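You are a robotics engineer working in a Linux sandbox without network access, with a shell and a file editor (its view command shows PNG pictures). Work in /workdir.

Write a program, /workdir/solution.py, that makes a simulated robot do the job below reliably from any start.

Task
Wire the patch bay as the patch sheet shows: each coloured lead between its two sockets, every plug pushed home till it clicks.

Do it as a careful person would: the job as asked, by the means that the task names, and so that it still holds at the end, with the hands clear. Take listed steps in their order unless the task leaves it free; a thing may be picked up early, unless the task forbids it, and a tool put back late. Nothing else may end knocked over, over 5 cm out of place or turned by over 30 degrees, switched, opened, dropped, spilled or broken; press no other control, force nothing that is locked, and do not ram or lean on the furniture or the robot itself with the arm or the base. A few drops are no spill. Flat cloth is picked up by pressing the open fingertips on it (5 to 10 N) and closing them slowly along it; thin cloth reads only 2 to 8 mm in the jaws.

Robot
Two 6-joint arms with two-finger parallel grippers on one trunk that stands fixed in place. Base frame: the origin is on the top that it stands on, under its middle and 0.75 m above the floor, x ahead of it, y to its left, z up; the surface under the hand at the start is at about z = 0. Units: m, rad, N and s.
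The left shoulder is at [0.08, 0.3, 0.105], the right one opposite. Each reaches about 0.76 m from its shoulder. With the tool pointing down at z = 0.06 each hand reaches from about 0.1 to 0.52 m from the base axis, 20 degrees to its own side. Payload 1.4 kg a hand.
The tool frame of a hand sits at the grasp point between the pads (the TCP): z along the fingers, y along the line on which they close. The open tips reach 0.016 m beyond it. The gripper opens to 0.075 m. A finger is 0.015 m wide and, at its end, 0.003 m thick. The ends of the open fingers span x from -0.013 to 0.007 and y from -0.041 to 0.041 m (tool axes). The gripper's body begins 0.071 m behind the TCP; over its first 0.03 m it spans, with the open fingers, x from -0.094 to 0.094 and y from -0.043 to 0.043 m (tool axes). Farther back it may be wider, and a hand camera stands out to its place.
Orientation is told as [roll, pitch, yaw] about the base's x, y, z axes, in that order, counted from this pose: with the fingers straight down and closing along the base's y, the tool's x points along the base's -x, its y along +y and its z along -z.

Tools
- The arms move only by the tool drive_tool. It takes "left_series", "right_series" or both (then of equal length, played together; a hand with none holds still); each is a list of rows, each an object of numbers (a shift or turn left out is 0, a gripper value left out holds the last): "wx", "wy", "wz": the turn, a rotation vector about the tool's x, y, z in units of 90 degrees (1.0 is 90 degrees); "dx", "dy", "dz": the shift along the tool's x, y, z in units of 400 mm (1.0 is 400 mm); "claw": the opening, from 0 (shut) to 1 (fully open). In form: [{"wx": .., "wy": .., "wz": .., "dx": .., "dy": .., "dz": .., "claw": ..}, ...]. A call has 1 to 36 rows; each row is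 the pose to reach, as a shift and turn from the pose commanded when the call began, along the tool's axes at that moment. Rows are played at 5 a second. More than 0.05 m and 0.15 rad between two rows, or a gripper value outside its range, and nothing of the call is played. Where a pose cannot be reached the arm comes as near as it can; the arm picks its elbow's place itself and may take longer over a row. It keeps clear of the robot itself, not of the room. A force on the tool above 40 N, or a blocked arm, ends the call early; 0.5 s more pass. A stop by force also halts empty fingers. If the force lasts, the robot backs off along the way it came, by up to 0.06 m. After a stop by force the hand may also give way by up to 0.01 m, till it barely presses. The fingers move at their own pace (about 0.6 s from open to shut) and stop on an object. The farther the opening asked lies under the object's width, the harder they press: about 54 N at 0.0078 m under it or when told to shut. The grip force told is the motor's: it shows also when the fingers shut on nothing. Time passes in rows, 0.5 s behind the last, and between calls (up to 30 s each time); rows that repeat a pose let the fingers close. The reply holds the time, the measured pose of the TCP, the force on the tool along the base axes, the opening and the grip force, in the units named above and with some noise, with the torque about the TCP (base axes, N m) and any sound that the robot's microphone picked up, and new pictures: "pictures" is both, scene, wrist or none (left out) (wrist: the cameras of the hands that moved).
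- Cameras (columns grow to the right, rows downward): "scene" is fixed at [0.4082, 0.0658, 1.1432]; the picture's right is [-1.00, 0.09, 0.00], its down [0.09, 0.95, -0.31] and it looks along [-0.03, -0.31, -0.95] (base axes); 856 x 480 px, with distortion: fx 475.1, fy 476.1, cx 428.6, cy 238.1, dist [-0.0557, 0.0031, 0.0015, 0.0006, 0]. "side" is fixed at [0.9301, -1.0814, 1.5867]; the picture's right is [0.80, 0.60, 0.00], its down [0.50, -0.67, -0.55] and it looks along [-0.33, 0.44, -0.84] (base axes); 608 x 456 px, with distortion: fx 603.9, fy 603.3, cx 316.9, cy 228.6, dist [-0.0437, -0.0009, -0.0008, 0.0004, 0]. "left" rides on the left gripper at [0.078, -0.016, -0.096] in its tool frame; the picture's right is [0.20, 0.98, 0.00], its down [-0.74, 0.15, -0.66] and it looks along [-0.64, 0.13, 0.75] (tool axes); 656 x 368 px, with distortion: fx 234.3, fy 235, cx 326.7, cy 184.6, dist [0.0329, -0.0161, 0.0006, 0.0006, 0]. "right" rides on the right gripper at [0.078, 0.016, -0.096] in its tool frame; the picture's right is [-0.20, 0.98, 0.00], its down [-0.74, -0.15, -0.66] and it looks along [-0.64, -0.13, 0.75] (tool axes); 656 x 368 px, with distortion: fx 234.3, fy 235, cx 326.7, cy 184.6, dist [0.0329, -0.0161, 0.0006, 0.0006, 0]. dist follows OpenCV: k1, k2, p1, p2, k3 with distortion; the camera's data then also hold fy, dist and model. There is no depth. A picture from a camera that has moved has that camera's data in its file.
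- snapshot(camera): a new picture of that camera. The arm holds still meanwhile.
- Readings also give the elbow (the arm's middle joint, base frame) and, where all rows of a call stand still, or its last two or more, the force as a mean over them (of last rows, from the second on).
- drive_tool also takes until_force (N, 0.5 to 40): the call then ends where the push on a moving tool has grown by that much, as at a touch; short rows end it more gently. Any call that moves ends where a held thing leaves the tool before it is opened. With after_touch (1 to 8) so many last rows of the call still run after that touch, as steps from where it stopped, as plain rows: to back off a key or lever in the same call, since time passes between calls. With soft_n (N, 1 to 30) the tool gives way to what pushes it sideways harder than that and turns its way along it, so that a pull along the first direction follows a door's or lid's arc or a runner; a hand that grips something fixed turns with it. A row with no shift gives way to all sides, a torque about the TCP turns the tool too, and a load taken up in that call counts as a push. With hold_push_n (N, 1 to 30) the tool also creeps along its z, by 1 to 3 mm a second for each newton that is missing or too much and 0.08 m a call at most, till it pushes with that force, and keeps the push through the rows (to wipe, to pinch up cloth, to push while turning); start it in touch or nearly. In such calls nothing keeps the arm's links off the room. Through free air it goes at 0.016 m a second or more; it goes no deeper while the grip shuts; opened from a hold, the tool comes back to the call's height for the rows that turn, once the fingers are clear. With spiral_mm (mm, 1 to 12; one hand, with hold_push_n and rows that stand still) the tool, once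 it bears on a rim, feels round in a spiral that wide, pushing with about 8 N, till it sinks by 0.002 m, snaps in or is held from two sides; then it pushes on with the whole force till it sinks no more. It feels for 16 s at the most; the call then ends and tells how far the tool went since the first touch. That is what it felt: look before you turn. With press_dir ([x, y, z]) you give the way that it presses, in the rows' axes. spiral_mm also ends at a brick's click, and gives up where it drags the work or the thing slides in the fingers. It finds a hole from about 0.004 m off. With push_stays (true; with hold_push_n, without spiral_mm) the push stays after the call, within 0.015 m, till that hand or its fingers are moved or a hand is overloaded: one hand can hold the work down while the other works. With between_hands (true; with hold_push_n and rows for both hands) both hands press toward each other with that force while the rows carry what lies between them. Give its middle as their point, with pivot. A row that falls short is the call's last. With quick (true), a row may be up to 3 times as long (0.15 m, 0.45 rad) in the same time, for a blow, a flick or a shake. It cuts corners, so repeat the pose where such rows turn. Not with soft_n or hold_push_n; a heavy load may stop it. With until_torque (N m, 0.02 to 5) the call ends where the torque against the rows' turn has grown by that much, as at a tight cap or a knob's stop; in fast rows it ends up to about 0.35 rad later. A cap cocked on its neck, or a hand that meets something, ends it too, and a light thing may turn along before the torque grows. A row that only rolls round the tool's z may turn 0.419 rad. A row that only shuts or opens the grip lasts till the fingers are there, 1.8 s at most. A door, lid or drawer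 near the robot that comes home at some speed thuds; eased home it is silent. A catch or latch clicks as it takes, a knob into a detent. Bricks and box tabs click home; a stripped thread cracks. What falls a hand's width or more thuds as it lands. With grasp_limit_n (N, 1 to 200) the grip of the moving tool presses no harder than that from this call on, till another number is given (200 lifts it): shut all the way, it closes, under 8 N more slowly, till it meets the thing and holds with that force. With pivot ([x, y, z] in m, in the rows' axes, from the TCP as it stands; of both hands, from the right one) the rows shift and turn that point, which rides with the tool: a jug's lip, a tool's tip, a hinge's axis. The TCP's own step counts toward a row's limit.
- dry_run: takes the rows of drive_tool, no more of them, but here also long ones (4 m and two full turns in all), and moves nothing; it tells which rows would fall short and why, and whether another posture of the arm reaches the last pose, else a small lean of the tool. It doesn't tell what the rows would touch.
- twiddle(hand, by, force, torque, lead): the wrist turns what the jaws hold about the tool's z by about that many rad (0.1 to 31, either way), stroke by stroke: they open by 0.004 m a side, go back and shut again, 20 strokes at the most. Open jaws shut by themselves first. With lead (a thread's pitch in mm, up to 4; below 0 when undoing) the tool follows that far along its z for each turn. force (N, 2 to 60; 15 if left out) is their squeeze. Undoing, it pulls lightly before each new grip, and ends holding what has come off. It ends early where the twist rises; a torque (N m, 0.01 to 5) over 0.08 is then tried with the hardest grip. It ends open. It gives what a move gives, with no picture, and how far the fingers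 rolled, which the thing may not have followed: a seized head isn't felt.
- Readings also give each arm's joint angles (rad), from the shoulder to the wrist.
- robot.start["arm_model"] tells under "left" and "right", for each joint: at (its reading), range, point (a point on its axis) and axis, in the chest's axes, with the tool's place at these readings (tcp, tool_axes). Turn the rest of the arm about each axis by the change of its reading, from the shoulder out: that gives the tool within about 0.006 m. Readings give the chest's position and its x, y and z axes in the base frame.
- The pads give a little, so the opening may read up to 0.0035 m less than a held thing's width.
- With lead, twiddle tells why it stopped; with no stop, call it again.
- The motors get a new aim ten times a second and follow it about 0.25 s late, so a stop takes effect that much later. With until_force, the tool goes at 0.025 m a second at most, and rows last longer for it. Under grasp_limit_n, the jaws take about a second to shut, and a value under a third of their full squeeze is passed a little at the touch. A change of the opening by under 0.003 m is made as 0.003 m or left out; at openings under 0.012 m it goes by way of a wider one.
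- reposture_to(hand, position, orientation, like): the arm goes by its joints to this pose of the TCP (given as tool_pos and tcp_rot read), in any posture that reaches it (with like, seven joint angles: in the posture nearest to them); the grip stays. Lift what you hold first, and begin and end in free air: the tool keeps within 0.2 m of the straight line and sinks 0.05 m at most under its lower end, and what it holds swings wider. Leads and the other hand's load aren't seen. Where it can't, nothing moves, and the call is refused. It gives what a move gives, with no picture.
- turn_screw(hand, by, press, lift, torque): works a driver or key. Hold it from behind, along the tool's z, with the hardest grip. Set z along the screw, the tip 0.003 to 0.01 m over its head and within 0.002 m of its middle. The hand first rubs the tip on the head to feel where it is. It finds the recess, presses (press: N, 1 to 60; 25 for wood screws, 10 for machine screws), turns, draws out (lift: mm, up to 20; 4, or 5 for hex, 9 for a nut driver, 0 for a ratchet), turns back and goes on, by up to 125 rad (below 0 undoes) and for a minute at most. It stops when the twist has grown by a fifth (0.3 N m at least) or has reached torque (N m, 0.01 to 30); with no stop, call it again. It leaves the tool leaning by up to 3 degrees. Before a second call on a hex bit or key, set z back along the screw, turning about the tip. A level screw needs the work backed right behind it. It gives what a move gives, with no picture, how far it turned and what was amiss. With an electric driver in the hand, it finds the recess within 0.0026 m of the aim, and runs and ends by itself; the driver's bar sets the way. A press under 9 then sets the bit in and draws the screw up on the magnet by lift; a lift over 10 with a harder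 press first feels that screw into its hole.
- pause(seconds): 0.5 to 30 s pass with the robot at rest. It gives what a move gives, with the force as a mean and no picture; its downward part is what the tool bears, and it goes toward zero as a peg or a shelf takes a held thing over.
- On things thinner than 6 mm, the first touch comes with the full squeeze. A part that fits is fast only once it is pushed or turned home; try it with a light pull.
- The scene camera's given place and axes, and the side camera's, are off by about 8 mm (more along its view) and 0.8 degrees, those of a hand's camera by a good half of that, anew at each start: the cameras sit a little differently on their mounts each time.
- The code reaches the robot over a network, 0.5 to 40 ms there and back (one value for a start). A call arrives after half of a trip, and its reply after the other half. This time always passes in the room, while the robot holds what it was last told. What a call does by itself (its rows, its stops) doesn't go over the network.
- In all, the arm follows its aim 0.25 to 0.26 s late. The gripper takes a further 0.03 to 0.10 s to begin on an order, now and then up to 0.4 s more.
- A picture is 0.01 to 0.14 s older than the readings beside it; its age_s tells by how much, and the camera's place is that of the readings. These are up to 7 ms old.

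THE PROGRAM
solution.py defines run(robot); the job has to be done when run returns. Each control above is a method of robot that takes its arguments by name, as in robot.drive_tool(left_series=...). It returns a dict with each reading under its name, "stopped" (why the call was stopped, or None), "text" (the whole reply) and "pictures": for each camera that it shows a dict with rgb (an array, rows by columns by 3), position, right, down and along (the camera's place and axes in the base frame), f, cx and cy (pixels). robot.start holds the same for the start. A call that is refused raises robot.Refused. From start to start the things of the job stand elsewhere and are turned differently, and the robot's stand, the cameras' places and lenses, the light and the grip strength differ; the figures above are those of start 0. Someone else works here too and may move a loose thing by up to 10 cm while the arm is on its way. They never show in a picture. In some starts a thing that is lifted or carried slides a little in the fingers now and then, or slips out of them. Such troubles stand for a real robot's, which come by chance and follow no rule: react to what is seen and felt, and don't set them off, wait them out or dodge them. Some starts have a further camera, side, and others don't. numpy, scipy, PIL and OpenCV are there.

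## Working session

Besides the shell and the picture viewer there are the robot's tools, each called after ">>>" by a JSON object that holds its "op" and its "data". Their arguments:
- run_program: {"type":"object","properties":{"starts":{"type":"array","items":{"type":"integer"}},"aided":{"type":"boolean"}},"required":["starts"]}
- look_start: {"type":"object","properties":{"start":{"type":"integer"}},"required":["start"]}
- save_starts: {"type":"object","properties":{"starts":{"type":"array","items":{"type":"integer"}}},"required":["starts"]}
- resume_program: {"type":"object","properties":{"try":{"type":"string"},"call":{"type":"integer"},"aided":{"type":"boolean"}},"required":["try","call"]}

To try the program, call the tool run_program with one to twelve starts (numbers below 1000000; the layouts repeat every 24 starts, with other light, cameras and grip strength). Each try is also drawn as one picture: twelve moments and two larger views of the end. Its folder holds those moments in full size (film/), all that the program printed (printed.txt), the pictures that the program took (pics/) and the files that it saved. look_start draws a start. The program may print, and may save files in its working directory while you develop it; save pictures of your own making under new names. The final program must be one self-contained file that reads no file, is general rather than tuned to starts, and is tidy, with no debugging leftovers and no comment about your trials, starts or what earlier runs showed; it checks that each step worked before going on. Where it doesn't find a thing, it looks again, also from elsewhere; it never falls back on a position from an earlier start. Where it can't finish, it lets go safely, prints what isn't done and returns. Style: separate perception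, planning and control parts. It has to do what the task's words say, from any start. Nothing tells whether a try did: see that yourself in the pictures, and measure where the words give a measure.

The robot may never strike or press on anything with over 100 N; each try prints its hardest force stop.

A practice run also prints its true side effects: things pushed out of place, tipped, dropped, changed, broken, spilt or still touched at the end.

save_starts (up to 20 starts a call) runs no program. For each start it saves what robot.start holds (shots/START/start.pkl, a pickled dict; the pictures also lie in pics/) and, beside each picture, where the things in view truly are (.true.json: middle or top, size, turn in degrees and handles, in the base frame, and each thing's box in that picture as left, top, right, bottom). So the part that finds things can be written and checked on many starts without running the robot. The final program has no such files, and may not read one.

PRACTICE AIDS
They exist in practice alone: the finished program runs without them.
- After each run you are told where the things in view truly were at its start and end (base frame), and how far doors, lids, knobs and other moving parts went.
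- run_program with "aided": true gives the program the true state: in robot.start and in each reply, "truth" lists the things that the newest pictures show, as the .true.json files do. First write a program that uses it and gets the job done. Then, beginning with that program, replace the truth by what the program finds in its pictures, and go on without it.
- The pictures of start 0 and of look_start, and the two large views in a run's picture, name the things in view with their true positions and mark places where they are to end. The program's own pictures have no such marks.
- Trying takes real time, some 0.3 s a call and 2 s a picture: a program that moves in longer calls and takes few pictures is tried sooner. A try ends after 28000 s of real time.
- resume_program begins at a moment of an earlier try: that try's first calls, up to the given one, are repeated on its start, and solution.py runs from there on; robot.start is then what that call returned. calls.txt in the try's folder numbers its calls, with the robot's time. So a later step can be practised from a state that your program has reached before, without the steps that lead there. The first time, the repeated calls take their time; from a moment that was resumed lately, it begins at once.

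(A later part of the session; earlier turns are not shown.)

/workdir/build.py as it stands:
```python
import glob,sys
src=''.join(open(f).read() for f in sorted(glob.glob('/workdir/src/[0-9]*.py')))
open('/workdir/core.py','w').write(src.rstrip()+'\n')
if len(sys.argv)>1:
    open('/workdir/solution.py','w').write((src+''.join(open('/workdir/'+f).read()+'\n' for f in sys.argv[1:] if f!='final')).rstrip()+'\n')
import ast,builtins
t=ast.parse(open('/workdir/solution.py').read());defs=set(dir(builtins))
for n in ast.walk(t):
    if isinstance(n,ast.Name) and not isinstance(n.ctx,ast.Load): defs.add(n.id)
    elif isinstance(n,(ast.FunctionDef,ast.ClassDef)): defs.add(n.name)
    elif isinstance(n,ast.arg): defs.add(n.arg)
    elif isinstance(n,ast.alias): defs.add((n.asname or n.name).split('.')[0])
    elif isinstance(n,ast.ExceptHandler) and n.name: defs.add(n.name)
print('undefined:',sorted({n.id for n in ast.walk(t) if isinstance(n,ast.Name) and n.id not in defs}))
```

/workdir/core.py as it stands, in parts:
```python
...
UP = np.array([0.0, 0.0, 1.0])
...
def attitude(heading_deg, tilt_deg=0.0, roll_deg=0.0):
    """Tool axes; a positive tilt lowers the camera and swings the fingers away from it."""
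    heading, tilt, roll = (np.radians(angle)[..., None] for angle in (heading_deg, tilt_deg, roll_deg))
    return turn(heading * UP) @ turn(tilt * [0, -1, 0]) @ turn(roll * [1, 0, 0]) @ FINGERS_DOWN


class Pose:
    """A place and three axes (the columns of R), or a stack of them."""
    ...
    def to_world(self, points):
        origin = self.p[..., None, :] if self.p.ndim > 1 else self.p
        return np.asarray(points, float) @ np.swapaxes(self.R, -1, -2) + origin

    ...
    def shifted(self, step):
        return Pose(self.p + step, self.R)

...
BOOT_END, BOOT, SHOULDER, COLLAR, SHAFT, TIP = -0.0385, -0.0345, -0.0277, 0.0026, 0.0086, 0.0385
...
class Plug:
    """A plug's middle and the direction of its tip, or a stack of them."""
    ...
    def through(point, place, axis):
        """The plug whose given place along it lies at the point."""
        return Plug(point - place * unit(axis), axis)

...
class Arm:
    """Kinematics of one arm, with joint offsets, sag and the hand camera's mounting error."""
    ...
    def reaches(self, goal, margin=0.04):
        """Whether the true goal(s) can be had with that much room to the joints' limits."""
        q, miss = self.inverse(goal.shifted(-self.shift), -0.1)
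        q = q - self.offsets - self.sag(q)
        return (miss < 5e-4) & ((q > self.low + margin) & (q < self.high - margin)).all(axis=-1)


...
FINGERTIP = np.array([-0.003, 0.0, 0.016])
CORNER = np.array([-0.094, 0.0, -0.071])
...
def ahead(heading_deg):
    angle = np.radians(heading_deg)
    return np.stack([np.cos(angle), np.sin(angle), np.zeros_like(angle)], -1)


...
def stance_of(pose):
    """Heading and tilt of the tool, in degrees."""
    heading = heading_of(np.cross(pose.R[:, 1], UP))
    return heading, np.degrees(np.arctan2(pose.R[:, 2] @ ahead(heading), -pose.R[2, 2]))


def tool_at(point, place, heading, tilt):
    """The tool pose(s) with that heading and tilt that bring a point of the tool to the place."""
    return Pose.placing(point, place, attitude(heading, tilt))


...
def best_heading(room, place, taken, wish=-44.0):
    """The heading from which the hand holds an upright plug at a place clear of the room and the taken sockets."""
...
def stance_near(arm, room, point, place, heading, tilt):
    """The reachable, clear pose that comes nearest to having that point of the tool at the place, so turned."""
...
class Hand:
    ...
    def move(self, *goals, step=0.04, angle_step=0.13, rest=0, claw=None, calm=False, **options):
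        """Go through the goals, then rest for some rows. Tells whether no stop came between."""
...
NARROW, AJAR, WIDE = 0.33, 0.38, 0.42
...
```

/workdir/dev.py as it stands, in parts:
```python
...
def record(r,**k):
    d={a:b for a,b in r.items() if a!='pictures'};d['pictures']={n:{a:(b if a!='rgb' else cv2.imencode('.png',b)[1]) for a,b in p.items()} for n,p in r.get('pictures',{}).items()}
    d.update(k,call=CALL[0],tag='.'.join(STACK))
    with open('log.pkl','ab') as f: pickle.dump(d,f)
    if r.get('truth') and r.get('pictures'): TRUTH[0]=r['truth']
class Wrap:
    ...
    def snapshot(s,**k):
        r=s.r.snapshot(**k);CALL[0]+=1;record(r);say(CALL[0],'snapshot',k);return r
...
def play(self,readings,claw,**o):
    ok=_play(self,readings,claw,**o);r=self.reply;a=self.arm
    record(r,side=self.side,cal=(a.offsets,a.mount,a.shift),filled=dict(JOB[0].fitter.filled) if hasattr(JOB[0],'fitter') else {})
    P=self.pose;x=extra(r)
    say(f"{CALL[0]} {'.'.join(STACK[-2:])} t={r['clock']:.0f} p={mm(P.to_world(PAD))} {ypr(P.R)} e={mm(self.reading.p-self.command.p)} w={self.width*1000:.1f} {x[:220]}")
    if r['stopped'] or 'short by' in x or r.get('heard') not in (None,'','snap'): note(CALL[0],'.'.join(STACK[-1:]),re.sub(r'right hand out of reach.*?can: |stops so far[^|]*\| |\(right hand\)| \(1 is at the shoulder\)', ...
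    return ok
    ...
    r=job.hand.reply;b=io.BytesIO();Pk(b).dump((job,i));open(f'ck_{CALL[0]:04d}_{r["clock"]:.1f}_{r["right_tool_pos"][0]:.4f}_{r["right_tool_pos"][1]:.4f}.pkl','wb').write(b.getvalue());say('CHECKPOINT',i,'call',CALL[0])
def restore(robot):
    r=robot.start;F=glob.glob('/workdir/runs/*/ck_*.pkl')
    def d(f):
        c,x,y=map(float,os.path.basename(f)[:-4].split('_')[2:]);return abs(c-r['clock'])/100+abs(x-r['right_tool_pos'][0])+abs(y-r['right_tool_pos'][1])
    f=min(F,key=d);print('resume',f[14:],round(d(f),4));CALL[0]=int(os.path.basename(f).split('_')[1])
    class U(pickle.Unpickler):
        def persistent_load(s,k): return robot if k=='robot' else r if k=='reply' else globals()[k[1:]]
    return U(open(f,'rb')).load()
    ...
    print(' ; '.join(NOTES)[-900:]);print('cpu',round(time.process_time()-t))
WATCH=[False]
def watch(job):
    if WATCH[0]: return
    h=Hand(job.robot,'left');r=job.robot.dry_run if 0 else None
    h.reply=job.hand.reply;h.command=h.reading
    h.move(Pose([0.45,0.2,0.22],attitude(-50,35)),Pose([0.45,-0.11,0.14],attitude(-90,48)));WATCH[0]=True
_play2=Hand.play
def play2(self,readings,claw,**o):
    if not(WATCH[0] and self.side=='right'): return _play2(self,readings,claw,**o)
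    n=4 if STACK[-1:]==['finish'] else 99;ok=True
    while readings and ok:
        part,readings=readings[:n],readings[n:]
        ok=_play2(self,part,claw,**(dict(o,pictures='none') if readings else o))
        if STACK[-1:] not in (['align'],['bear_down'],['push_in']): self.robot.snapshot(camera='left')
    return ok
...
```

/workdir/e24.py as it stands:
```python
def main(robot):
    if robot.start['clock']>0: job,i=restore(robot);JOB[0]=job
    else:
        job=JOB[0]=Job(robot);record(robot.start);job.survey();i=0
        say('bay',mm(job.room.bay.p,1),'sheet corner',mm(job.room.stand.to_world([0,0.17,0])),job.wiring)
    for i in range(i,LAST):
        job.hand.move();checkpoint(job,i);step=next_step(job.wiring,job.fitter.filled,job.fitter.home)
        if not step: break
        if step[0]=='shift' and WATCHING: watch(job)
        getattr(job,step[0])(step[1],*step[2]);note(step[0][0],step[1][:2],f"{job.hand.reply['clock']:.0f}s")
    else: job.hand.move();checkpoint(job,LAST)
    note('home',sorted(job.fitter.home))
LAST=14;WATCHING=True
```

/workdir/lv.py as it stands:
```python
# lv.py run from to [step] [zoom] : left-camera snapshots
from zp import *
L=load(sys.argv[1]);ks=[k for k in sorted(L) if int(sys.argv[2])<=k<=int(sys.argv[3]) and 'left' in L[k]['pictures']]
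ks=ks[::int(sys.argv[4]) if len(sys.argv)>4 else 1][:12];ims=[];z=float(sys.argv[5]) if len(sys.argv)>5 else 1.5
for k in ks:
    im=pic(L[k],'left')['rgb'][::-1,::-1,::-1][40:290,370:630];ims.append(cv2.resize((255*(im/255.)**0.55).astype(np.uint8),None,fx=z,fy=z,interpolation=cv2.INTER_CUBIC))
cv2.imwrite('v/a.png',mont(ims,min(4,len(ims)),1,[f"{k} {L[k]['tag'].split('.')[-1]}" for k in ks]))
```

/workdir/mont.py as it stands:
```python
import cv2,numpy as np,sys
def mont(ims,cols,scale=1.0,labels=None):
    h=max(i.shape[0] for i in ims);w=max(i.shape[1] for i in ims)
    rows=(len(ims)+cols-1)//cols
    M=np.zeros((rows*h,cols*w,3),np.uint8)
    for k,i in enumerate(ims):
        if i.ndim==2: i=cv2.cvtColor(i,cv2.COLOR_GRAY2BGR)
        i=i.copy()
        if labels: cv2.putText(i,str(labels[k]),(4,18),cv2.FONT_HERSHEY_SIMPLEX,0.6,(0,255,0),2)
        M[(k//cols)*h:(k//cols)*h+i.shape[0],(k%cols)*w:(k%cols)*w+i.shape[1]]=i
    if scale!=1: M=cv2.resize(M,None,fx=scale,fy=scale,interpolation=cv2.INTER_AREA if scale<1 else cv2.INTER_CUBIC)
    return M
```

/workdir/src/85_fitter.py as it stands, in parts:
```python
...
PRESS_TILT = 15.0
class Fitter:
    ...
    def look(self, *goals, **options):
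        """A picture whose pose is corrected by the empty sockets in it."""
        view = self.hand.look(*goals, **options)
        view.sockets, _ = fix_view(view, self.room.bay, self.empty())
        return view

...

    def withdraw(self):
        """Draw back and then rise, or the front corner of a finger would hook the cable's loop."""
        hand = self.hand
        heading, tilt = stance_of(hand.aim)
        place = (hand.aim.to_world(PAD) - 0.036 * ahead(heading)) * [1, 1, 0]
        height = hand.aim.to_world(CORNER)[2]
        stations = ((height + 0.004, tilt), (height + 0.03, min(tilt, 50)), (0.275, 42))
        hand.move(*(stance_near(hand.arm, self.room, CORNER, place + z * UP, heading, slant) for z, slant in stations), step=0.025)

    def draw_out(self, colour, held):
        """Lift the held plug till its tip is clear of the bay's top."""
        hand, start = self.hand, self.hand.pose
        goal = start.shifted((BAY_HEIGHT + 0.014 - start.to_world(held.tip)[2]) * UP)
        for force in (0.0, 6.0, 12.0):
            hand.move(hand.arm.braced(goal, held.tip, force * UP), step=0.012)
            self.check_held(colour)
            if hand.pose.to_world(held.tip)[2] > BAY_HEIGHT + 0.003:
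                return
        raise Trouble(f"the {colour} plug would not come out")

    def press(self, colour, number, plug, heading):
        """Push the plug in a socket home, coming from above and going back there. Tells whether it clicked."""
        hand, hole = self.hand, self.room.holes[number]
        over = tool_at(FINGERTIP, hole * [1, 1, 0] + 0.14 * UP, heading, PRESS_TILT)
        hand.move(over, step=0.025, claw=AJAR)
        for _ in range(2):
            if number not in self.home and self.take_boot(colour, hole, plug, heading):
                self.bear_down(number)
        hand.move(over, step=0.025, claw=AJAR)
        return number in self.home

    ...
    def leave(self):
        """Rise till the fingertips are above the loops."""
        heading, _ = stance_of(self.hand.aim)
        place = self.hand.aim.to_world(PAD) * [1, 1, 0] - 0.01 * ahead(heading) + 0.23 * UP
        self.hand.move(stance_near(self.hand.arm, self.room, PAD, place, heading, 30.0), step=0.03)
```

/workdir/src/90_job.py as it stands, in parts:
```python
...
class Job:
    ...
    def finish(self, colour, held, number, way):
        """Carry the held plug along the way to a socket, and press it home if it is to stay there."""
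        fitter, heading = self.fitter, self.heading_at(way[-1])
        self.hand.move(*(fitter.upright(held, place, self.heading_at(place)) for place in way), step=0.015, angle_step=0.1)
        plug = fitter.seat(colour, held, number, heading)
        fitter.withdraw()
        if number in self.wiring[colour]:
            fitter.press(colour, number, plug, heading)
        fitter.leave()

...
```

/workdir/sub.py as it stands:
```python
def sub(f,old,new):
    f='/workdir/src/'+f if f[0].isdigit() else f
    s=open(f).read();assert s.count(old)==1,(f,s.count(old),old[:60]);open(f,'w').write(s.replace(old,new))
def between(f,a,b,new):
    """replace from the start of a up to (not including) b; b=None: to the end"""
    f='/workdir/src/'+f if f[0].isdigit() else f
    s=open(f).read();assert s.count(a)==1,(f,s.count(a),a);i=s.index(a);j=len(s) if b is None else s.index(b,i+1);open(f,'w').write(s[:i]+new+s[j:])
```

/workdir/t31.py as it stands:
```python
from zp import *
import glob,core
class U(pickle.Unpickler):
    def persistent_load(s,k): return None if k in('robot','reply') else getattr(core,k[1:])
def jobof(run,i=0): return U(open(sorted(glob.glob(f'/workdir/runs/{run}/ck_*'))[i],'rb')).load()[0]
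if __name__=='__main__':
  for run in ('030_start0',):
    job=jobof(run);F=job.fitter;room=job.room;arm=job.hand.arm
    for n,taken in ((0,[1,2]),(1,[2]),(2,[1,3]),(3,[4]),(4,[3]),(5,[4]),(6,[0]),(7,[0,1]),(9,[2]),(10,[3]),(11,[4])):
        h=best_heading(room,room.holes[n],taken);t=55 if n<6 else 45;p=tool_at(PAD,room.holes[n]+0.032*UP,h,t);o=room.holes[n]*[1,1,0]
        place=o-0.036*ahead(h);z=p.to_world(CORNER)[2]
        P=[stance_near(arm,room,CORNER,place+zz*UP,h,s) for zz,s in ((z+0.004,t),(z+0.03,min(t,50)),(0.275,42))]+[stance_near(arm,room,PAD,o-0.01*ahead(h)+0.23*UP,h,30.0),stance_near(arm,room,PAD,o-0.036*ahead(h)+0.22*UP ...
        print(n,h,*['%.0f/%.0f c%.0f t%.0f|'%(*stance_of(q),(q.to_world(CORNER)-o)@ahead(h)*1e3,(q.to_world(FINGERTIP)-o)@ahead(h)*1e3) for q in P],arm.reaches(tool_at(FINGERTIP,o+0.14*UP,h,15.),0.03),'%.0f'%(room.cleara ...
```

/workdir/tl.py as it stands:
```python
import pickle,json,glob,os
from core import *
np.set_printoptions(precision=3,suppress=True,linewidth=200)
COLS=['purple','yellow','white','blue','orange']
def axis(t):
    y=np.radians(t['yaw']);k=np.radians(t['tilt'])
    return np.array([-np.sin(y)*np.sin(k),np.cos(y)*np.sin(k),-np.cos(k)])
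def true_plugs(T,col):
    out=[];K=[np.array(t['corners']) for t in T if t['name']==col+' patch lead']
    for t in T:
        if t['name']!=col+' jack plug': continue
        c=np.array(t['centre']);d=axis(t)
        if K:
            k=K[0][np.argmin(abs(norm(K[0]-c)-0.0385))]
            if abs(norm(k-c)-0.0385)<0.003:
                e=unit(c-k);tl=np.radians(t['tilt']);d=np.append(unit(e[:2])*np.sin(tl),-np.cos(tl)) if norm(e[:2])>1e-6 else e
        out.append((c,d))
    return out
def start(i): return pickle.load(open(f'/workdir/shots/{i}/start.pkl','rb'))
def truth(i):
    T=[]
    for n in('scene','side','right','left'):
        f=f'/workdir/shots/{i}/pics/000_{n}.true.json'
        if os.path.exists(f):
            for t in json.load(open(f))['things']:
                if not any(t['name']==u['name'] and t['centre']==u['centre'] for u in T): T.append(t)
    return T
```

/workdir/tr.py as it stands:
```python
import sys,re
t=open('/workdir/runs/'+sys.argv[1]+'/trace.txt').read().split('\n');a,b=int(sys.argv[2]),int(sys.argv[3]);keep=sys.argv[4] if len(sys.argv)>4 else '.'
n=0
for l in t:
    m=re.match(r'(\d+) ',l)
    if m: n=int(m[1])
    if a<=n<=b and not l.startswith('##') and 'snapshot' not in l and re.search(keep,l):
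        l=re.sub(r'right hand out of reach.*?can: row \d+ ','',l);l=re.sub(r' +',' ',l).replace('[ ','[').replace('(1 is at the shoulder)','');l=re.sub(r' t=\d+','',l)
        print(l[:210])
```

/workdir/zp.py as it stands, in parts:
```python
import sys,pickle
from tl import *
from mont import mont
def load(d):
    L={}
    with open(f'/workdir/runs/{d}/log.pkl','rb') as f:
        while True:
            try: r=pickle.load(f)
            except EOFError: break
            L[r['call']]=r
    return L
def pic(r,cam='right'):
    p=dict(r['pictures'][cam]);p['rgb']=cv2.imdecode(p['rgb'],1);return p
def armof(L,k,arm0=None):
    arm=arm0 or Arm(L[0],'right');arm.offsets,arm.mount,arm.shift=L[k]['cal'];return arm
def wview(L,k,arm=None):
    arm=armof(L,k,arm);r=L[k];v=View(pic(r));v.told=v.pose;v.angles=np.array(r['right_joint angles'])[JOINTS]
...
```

View /workdir/v/a.png

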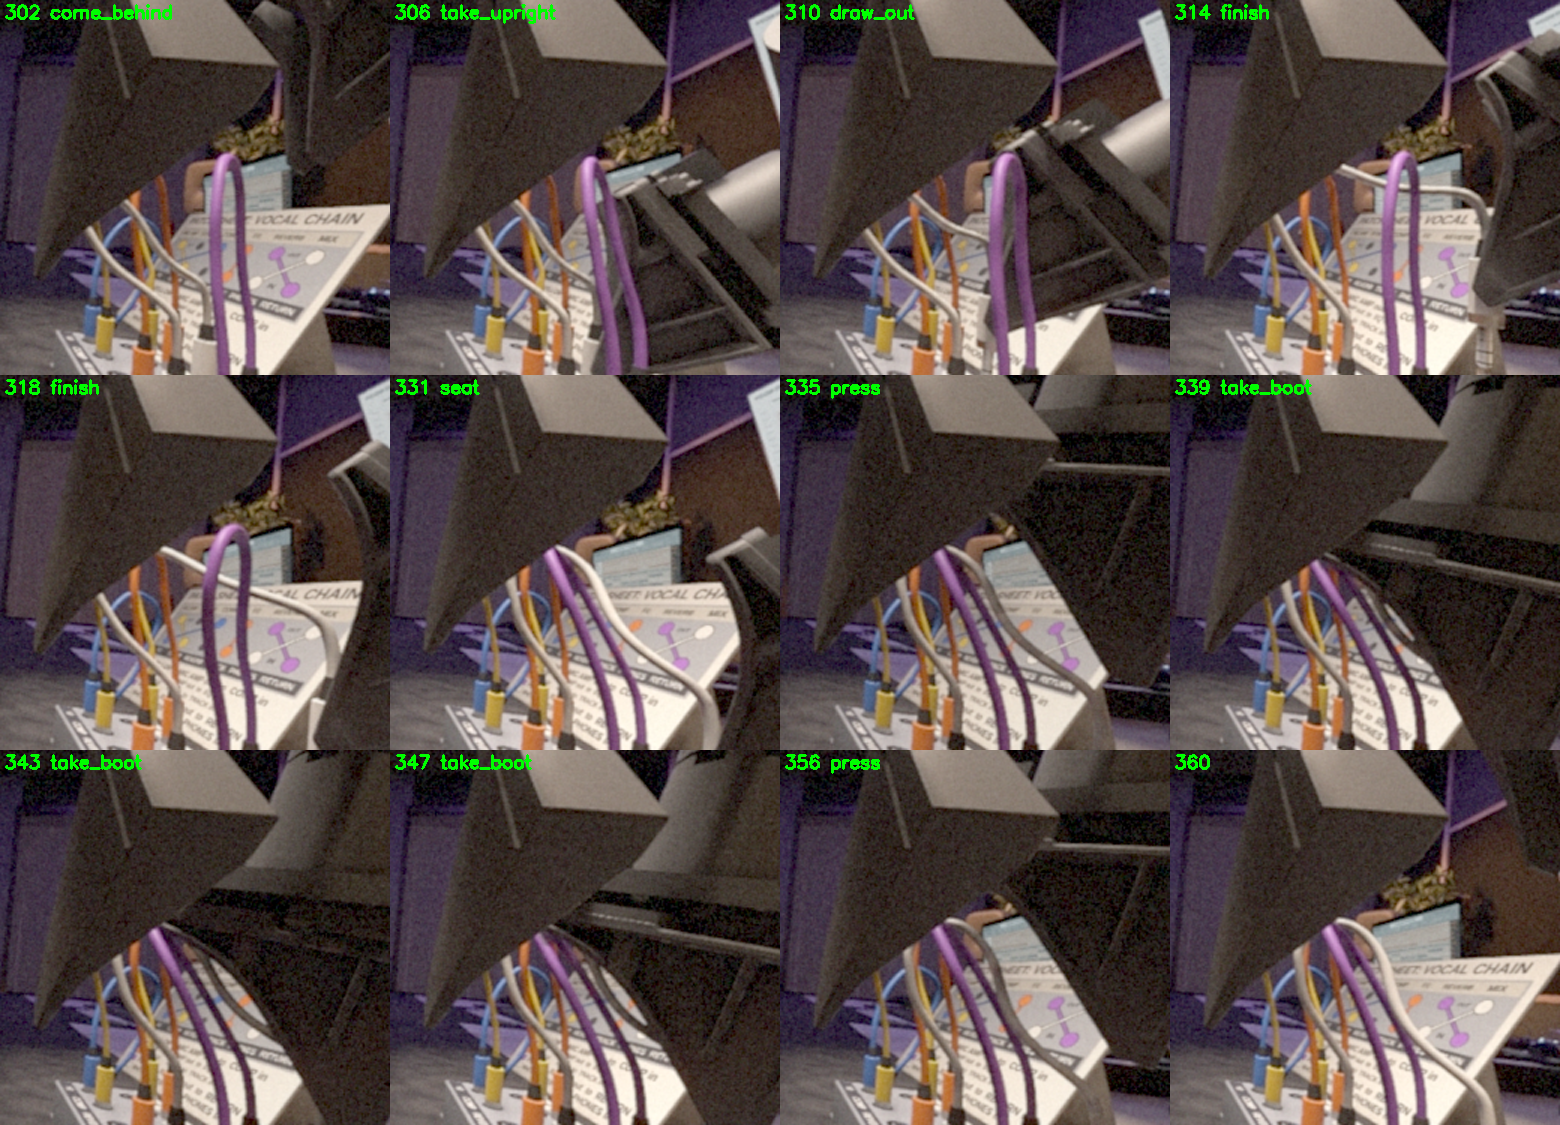

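```bash
cd /workdir && python3 - <<'E'
from sub import *
sub('dev.py',"def restore(robot):\n    r=robot.start;F=glob.glob('/workdir/runs/*/ck_*.pkl')","def restore(robot,pattern='*/ck_*'):\n    r=robot.start;F=glob.glob(f'/workdir/runs/{pattern}.pkl')")
sub('dev.py',"h.move(Pose([0.45,0.2,0.22],attitude(-50,35)),Pose([0.45,-0.11,0.14],attitude(-90,48)));WATCH[0]=True","h.move(Pose([0.45,0.2,0.22],attitude(-50,35)),Pose([0.48,y,0.15],attitude(-85,58)),claw=0);WATCH[0]=True")
sub('dev.py',"def watch(job):","def watch(job,y=-0.11):")
sub('dev.py',"record(r,side=self.side,","record(r,side=self.side,command=(self.command.p,self.command.R),")
E
cat > e25.py <<'E'
def main(robot):
    job,i=restore(robot,'031_start2/ck_0011*');JOB[0]=job;hand=job.hand;hand.command=hand.reading;CALL[0]=45
    watch(job,-0.24);robot.snapshot(camera='left')
    h,t=stance_of(hand.aim);p=hand.aim
    for d in (0.012,0.024,0.036,0.048,0.06,0.075):
        hand.move(p.shifted(-d*ahead(h)),pictures='wrist')
    for z in (0.02,0.04,0.07): hand.move(p.shifted(-d*ahead(h)+z*UP),pictures='wrist')
E
python3 build.py dev.py e25.py;python3 -c "
from zp import *
L=load('030_start0');a=Arm(L[0],'left');print(a.reaches(Pose([0.48,-0.24,0.15],attitude(-85,58))))"
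```

```text
undefined: []
False
```

>>> {"op": "resume_program", "data": {"try": "031_start2", "call": 45, "aided": true}}

```text
start 2: the program ran to its end; ended at 83 s after 20 calls; force stops 0; side effects: pb blue lead is still touched; picture: runs/032_start2/film.png
truly, at the start (base frame, m): purple patch lead middle [0.359, -0.622, 0.004]; purple jack plug middle [0.257, -0.633, 0.007], turned 83.0 degrees; purple jack plug middle [0.264, -0.585, 0.007], turned 83.0 degrees; yellow patch lead middle [0.321, -0.505, 0.004]; yellow jack plug middle [0.222, -0.528, 0.007], turned 90.0 degrees; yellow jack plug middle [0.223, -0.48, 0.007], turned 90.0 degrees; white patch lead middle [0.474, -0.066, 0.0]; white jack plug middle [0.373, -0.08, 0.007], turned 85.0 degrees; white jack plug middle [0.378, -0.032, 0.007], turned 85.0 degrees; blue patch lead middle [0.467, 0.006, 0.0]; blue jack plug middle [0.368, 0.028, 0.007], turned 64.0 degrees; blue jack plug middle [0.389, 0.071, 0.007], turned 64.0 degrees; orange patch lead middle [0.356, 0.11, 0.004]; orange jack plug middle [0.252, 0.116, 0.007], turned 67.0 degrees; orange jack plug middle [0.271, 0.161, 0.007], turned 67.0 degrees; burnt valve middle [0.2, 0.48, 0.044], turned 90.0 degrees
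truly, at the end (base frame, m): purple patch lead middle [0.359, -0.622, 0.004]; purple jack plug middle [0.257, -0.633, 0.007], turned 83.0 degrees; purple jack plug middle [0.264, -0.585, 0.007], turned 83.0 degrees; yellow patch lead middle [0.321, -0.505, 0.004]; yellow jack plug middle [0.222, -0.528, 0.007], turned 90.0 degrees; yellow jack plug middle [0.223, -0.48, 0.007], turned 90.0 degrees; white patch lead middle [0.474, -0.066, 0.0]; white jack plug middle [0.373, -0.08, 0.007], turned 85.0 degrees; white jack plug middle [0.378, -0.032, 0.007], turned 85.0 degrees; blue patch lead middle [0.27, -0.369, 0.162]; blue jack plug middle [0.27, -0.396, 0.067], turned 36.0 degrees; blue jack plug middle [0.309, -0.397, 0.065], turned 23.0 degrees; orange patch lead middle [0.356, 0.11, 0.004]; orange jack plug middle [0.252, 0.116, 0.007], turned 67.0 degrees; orange jack plug middle [0.271, 0.161, 0.007], turned 67.0 degrees; patch sheet middle [0.07, -0.555, 0.107], turned 85.0 degrees
resume 031_start2/ck_0011_18.4_0.2911_0.0102.pkl 0.9458

cpu 0
```

```bash
cd /workdir && python3 tr.py 032_start2 0 100 | cut -c1-110; sed -i 's/\[40:290,370:630\]/[60:290,330:590]/' lv.py; python3 lv.py 032_start2 0 100 1
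```

```text
46 p=[467 -240 146] -87/62/4 e=[-2 -1 4] w=0.0 
48 p=[303 -387 78] -61/51/-0 e=[2 0 0] w=24.6 
50 p=[296 -377 76] -61/51/-0 e=[1 0 -1] w=24.6 
52 p=[288 -366 74] -60/51/-1 e=[-1 1 -3] w=24.6 
54 p=[283 -355 74] -60/51/-1 e=[-0 1 -3] w=24.6 
56 p=[276 -344 71] -60/50/-1 e=[-2 1 -7] w=24.6 
58 p=[269 -329 68] -60/49/-1 e=[-2 3 -9] w=24.6 
60 p=[267 -326 78] -60/48/-1 e=[-4 7 -18] w=24.6 
62 p=[265 -317 84] -60/44/-1 e=[-6 15 -31] w=24.6 
64 p=[265 -309 95] -60/40/-2 e=[-6 23 -50] w=24.6 
```

View /workdir/v/a.png

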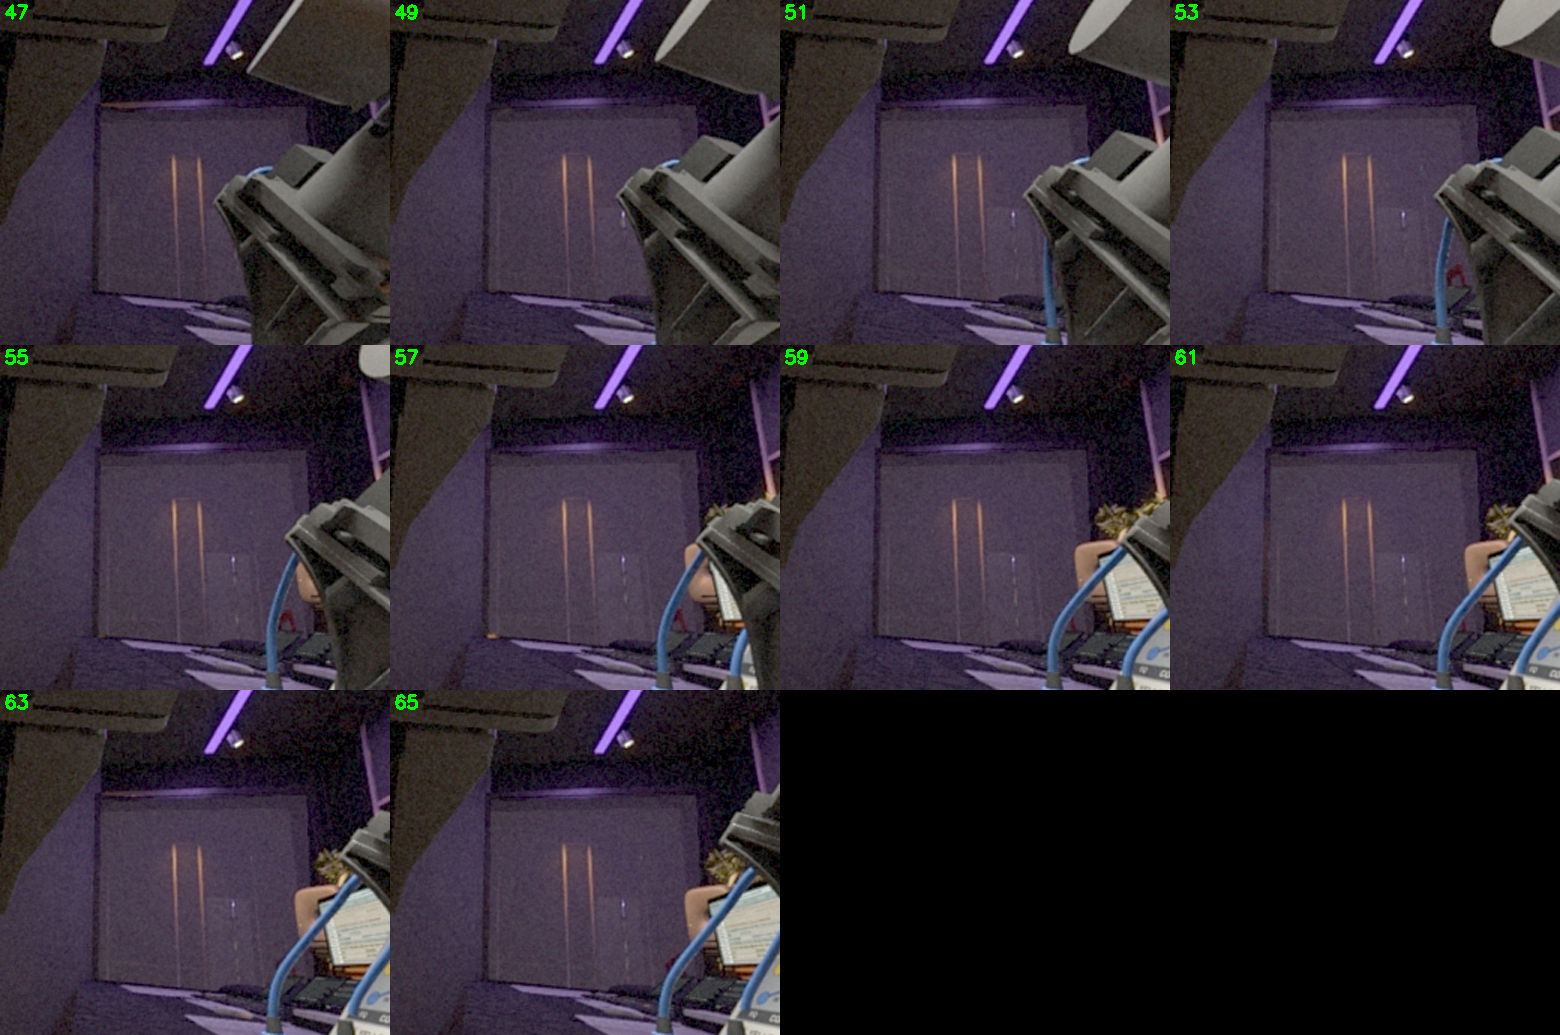

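```bash
cd /workdir && cat > m3.py <<'E'
from sub import *
between('85_fitter.py',"    def withdraw(self","    def draw_out",'''    def withdraw(self, number):
        """Get clear of the plug in a socket, and rise behind it.

        The front corner of a finger may have passed through a loop of cable, so it is first lowered and drawn back.
        """
        hand = self.hand
        heading, tilt = stance_of(hand.aim)
        stations = ((np.interp(tilt, [15, 50], [-0.03, 0.004]), 0.178, min(tilt, 26)), (0.03, 0.178, 26), (0.03, 0.27, 33))
        hand.move(*(stance_near(hand.arm, self.room, CORNER, self.room.holes[number] * [1, 1, 0] - back * ahead(heading) + height * UP, heading, slant)
                    for back, height, slant in stations), step=0.025)

''')
sub('85_fitter.py','''        over = tool_at(FINGERTIP, hole * [1, 1, 0] + 0.14 * UP, heading, PRESS_TILT)
        hand.move(over, step=0.025, claw=AJAR)
''','''        hand.move(tool_at(FINGERTIP, hole * [1, 1, 0] + 0.14 * UP, heading, PRESS_TILT), step=0.025, claw=AJAR)
''')
sub('85_fitter.py','''        hand.move(over, step=0.025, claw=AJAR)
        return''','''        self.withdraw(number)
        return''')
sub('90_job.py','fitter.withdraw()','fitter.withdraw(number)')
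E
python3 m3.py; cat > e25.py <<'E'
def main(robot):
    job,i=restore(robot,'031_start2/ck_0011*');JOB[0]=job;hand=job.hand;hand.command=hand.reading;CALL[0]=45
    watch(job,-0.24);robot.snapshot(camera='left');F=job.fitter;F.filled={0:'blue',6:'blue'};EVERY.append('withdraw')
    F.withdraw(6);F.press('blue',6,Plug.through(job.room.holes[6]-0.017*UP,TIP,-UP),-62.);F.leave();hand.look()
E
sed -i "s/n=4 if STACK\[-1:\]==\['finish'\] else 99/n=4 if STACK and STACK[-1] in EVERY else 99/; s/^WATCH=\[False\]/WATCH=[False];EVERY=[]/" dev.py
python3 build.py dev.py e25.py; cat > t32.py <<'E'
from t31 import *
job=jobof('030_start0');F=job.fitter;room=job.room;arm=job.hand.arm
for n,taken in ((0,[1,2]),(1,[2]),(2,[1,3]),(3,[4]),(4,[3]),(5,[4]),(6,[0]),(7,[0,1]),(9,[2]),(10,[3]),(11,[4])):
    h=best_heading(room,room.holes[n],taken);o=room.holes[n]*[1,1,0]
    P=[stance_near(arm,room,CORNER,o-b*ahead(h)+z*UP,h,s) for b,z,s in ((-0.03,0.178,15),(0.004,0.178,26),(0.03,0.178,26),(0.03,0.27,33))]
    print(n,h,*['%.0f/%.0f c%.0f t%.0f z%.0f|'%(*stance_of(q),(q.to_world(CORNER)-o)@ahead(h)*1e3,(q.to_world(FINGERTIP)-o)@ahead(h)*1e3,q.to_world(FINGERTIP)[2]*1e3) for q in P])
E
python3 t32.py
```

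```text
undefined: []
0 -36.0 -36/15 c30 t-35 z70| -40/29 c-4 t-41 z58| -36/14 c-30 t-97 z72| -36/33 c-30 t-59 z147|
1 -34.0 -34/15 c30 t-35 z70| -34/26 c-4 t-48 z60| -38/26 c-30 t-74 z60| -34/33 c-30 t-59 z147|
2 -28.0 -28/15 c30 t-35 z70| -28/26 c-4 t-48 z60| -28/26 c-30 t-74 z60| -28/33 c-30 t-59 z147|
3 -18.0 -18/15 c30 t-35 z70| -18/26 c-4 t-48 z60| -18/26 c-30 t-74 z60| -18/33 c-30 t-59 z147|
4 -44.0 -44/15 c30 t-35 z70| -44/26 c-4 t-48 z60| -44/26 c-30 t-74 z60| -36/33 c-30 t-59 z147|
5 -44.0 -44/15 c30 t-35 z70| -44/26 c-4 t-48 z60| -44/26 c-30 t-74 z60| -32/33 c-30 t-58 z147|
6 -62.0 -62/15 c30 t-35 z70| -62/26 c-4 t-48 z60| -62/26 c-30 t-74 z60| -62/33 c-30 t-59 z147|
7 -62.0 -62/15 c30 t-35 z70| -62/26 c-4 t-48 z60| -62/26 c-30 t-74 z60| -62/33 c-30 t-59 z147|
9 -44.0 -44/15 c30 t-35 z70| -44/26 c-4 t-48 z60| -44/26 c-30 t-74 z60| -44/33 c-30 t-59 z147|
10 -44.0 -44/15 c30 t-35 z70| -44/26 c-4 t-48 z60| -44/26 c-30 t-74 z60| -44/33 c-30 t-59 z147|
11 -44.0 -44/15 c30 t-35 z70| -44/26 c-4 t-48 z60| -44/26 c-30 t-74 z60| -40/33 c-30 t-59 z147|
```

>>> {"op": "resume_program", "data": {"try": "031_start2", "call": 45, "aided": true}}

```text
start 2: the program ran to its end; ended at 96 s after 29 calls; force stops 0; side effects: none; picture: runs/033_start2/film.png
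truly, at the start (base frame, m): purple patch lead middle [0.359, -0.622, 0.004]; purple jack plug middle [0.257, -0.633, 0.007], turned 83.0 degrees; purple jack plug middle [0.264, -0.585, 0.007], turned 83.0 degrees; yellow patch lead middle [0.321, -0.505, 0.004]; yellow jack plug middle [0.222, -0.528, 0.007], turned 90.0 degrees; yellow jack plug middle [0.223, -0.48, 0.007], turned 90.0 degrees; white patch lead middle [0.474, -0.066, 0.0]; white jack plug middle [0.373, -0.08, 0.007], turned 85.0 degrees; white jack plug middle [0.378, -0.032, 0.007], turned 85.0 degrees; blue patch lead middle [0.467, 0.006, 0.0]; blue jack plug middle [0.368, 0.028, 0.007], turned 64.0 degrees; blue jack plug middle [0.389, 0.071, 0.007], turned 64.0 degrees; orange patch lead middle [0.356, 0.11, 0.004]; orange jack plug middle [0.252, 0.116, 0.007], turned 67.0 degrees; orange jack plug middle [0.271, 0.161, 0.007], turned 67.0 degrees; burnt valve middle [0.2, 0.48, 0.044], turned 90.0 degrees
truly, at the end (base frame, m): purple patch lead middle [0.359, -0.622, 0.004]; purple jack plug middle [0.257, -0.633, 0.007], turned 83.0 degrees; purple jack plug middle [0.264, -0.585, 0.007], turned 83.0 degrees; yellow patch lead middle [0.321, -0.505, 0.004]; yellow jack plug middle [0.222, -0.528, 0.007], turned 90.0 degrees; yellow jack plug middle [0.223, -0.48, 0.007], turned 90.0 degrees; white patch lead middle [0.474, -0.066, 0.0]; white jack plug middle [0.373, -0.08, 0.007], turned 85.0 degrees; white jack plug middle [0.378, -0.032, 0.007], turned 85.0 degrees; blue patch lead middle [0.301, -0.402, 0.157]; blue jack plug middle [0.27, -0.398, 0.067], turned 34.0 degrees; blue jack plug middle [0.309, -0.398, 0.054], turned 23.0 degrees; orange patch lead middle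 [0.356, 0.11, 0.004]; orange jack plug middle [0.252, 0.116, 0.007], turned 67.0 degrees; orange jack plug middle [0.271, 0.161, 0.007], turned 67.0 degrees; patch sheet middle [0.07, -0.555, 0.107], turned 85.0 degrees
resume 031_start2/ck_0011_18.4_0.2911_0.0102.pkl 0.9458

cpu 1
```

```bash
cd /workdir && python3 tr.py 033_start2 0 100 'withdraw|leave' | cut -c1-110; python3 tr.py 031_start2 190 225 '^\d+ bring|seat |standing|<' | cut -c1-170
```

```text
48 withdraw p=[284 -354 63] -61/26/-0 e=[-0 -0 -1] w=24.6 
50 withdraw p=[274 -337 105] -61/29/-0 e=[-1 0 -3] w=24.6 
52 withdraw p=[277 -343 149] -61/33/0 e=[-1 0 -3] w=24.6 
67 press.withdraw p=[274 -329 64] -62/26/0 e=[1 1 0] w=24.3 
69 press.withdraw p=[278 -341 149] -62/33/-0 e=[-1 1 -2] w=24.3 
71 leave p=[274 -335 228] -59/33/-0 e=[-1 -1 -2] w=24.3 
 < push_in 0.0173
191 bring.seat p=[271 -265 79] -44/55/0 e=[1 1 1] w=12.6 
192 bring.seat p=[271 -266 79] -44/54/0 e=[1 -0 1] w=24.6 
 < seat P([270.6 -266.0 64.4] [-0. -0. -1.] 0.98)
193 bring.back_off p=[251 -249 85] -43/54/-0 e=[1 -2 -0] w=24.6 
194 bring.take_upright p=[299 -199 103] -36/54/-10 e=[1 1 -0] w=31.8 
 standing_plugs white [314 -219 76]/36 0.86 err [12.0 -11.7 4.2] tip [21.6 2.0 -1.3] 26deg; [301 -204 76]/35 0.84 err [-0.7 3.1 3.6] tip [8.0 16.5 -2.2] 26deg; T:[271 -26
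 < find_standing P([314.0 -218.7 76.2] [0.47 -0.36 -0.81] 0.86)
195 bring.take_upright p=[288 -194 92] -49/55/6 e=[1 0 -1] w=31.8 
 standing_plugs white [318 -223 72]/46 0.85 err [15.6 -15.6 -0.1] tip [8.4 -20.2 -1.2] 13deg; [308 -213 75]/38 0.82 err [6.1 -5.8 3.2] tip [14.8 5.3 -1.5] 22deg; T:[271 -
 < find_standing P([308.1 -212.8 75.2] [0.44 -0.42 -0.79] 0.82)
196 bring.take_upright p=[303 -207 84] -45/56/1 e=[-1 1 -1] w=31.8 
197 bring.take_upright p=[303 -207 83] -45/56/1 e=[-0 1 -1] w=0.0 
198 bring.take_upright p=[304 -208 83] -45/56/1 e=[-0 1 -1] w=32.1 
 < take_upright None
 < take_upright P([7.7 -0.0 16.4] [0.79 0. 0.61] 0.00)
 < unplug P([7.7 -0.0 16.4] [0.79 0. 0.61] 0.00)
204 bring p=[286 -274 376] -47/58/20 e=[-1 1 -4] w=12.6 
205 bring.land p=[292 -260 377] -47/58/21 e=[-0 1 -2] w=12.6 
206 bring.land p=[279 -254 131] -44/52/-0 e=[-0 1 0] w=12.6 
207 bring.land p=[274 -268 109] -44/53/0 e=[1 1 1] w=12.6 
 standing_plugs white [318 -232 83]/11 1.21 err [-0.9 2.6 -0.1] tip [-11.1 4.4 -0.5] 15deg; T:[272 -268 96]/1 [319 -235 83]/14
 < find_standing P([318.1 -232.4 82.9] [-0.12 -0.15 -0.98] 1.21)
 < land (P([8.9 -0.4 16.2] [0.77 -0.02 0.64] 0.94), P([318.1 -232.4 82.9] [-0.12 -0.15 -0.98] 1.21))
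 < align (P([10.1 -0.8 14.5] [0.74 0.01 0.68] 0.91), 0.0031)
 < push_in 0.0169
217 bring.seat p=[275 -269 77] -43/49/-1 e=[1 0 1] w=12.6 
218 bring.seat p=[275 -269 77] -43/49/-1 e=[1 0 1] w=24.6 
 < seat P([270.2 -266.2 64.5] [-0. -0.01 -1. ] 0.87)
219 bring.back_off p=[253 -251 82] -43/48/-1 e=[-1 -1 -2] w=24.6 
220 bring.take_upright p=[299 -211 101] -31/52/-16 e=[-0 -0 -2] w=31.8 
 standing_plugs white [318 -228 83]/18 1.09 err [-1.6 4.4 0.5] tip [-15.7 5.2 0.5] 21deg; T:[271 -269 64]/0 [320 -232 82]/18
 < find_standing P([318.4 -227.6 82.5] [-0.2 -0.24 -0.95] 1.09)
221 bring.take_upright p=[323 -225 92] -31/52/-16 e=[-0 2 -2] w=31.8 
222 bring.take_upright p=[323 -226 93] -31/52/-16 e=[-0 1 -1] w=12.3 
 < take_upright P([5.7 -0.0 16.4] [0.79 -0. 0.62] 0.00)
223 bring.draw_out p=[322 -225 104] -30/52/-17 e=[-1 1 -3] w=12.3 
224 bring.finish p=[312 -227 108] -44/52/-1 e=[1 -1 -1] w=12.3 
```

```bash
cd /workdir && sed -i 's/Pose(\[0.48,y,0.15\],attitude(-85,58))/Pose([0.47,y,0.15],attitude(-85,50))/' dev.py && sed -i 's/if step\[0\]==.shift. and WATCHING: watch(job)/if step[0]=="shift" and step[1]=="blue" and WATCHING: watch(job,-0.13);EVERY.append("finish")/' e24.py && python3 build.py dev.py e24.py
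```

```text
undefined: []
```

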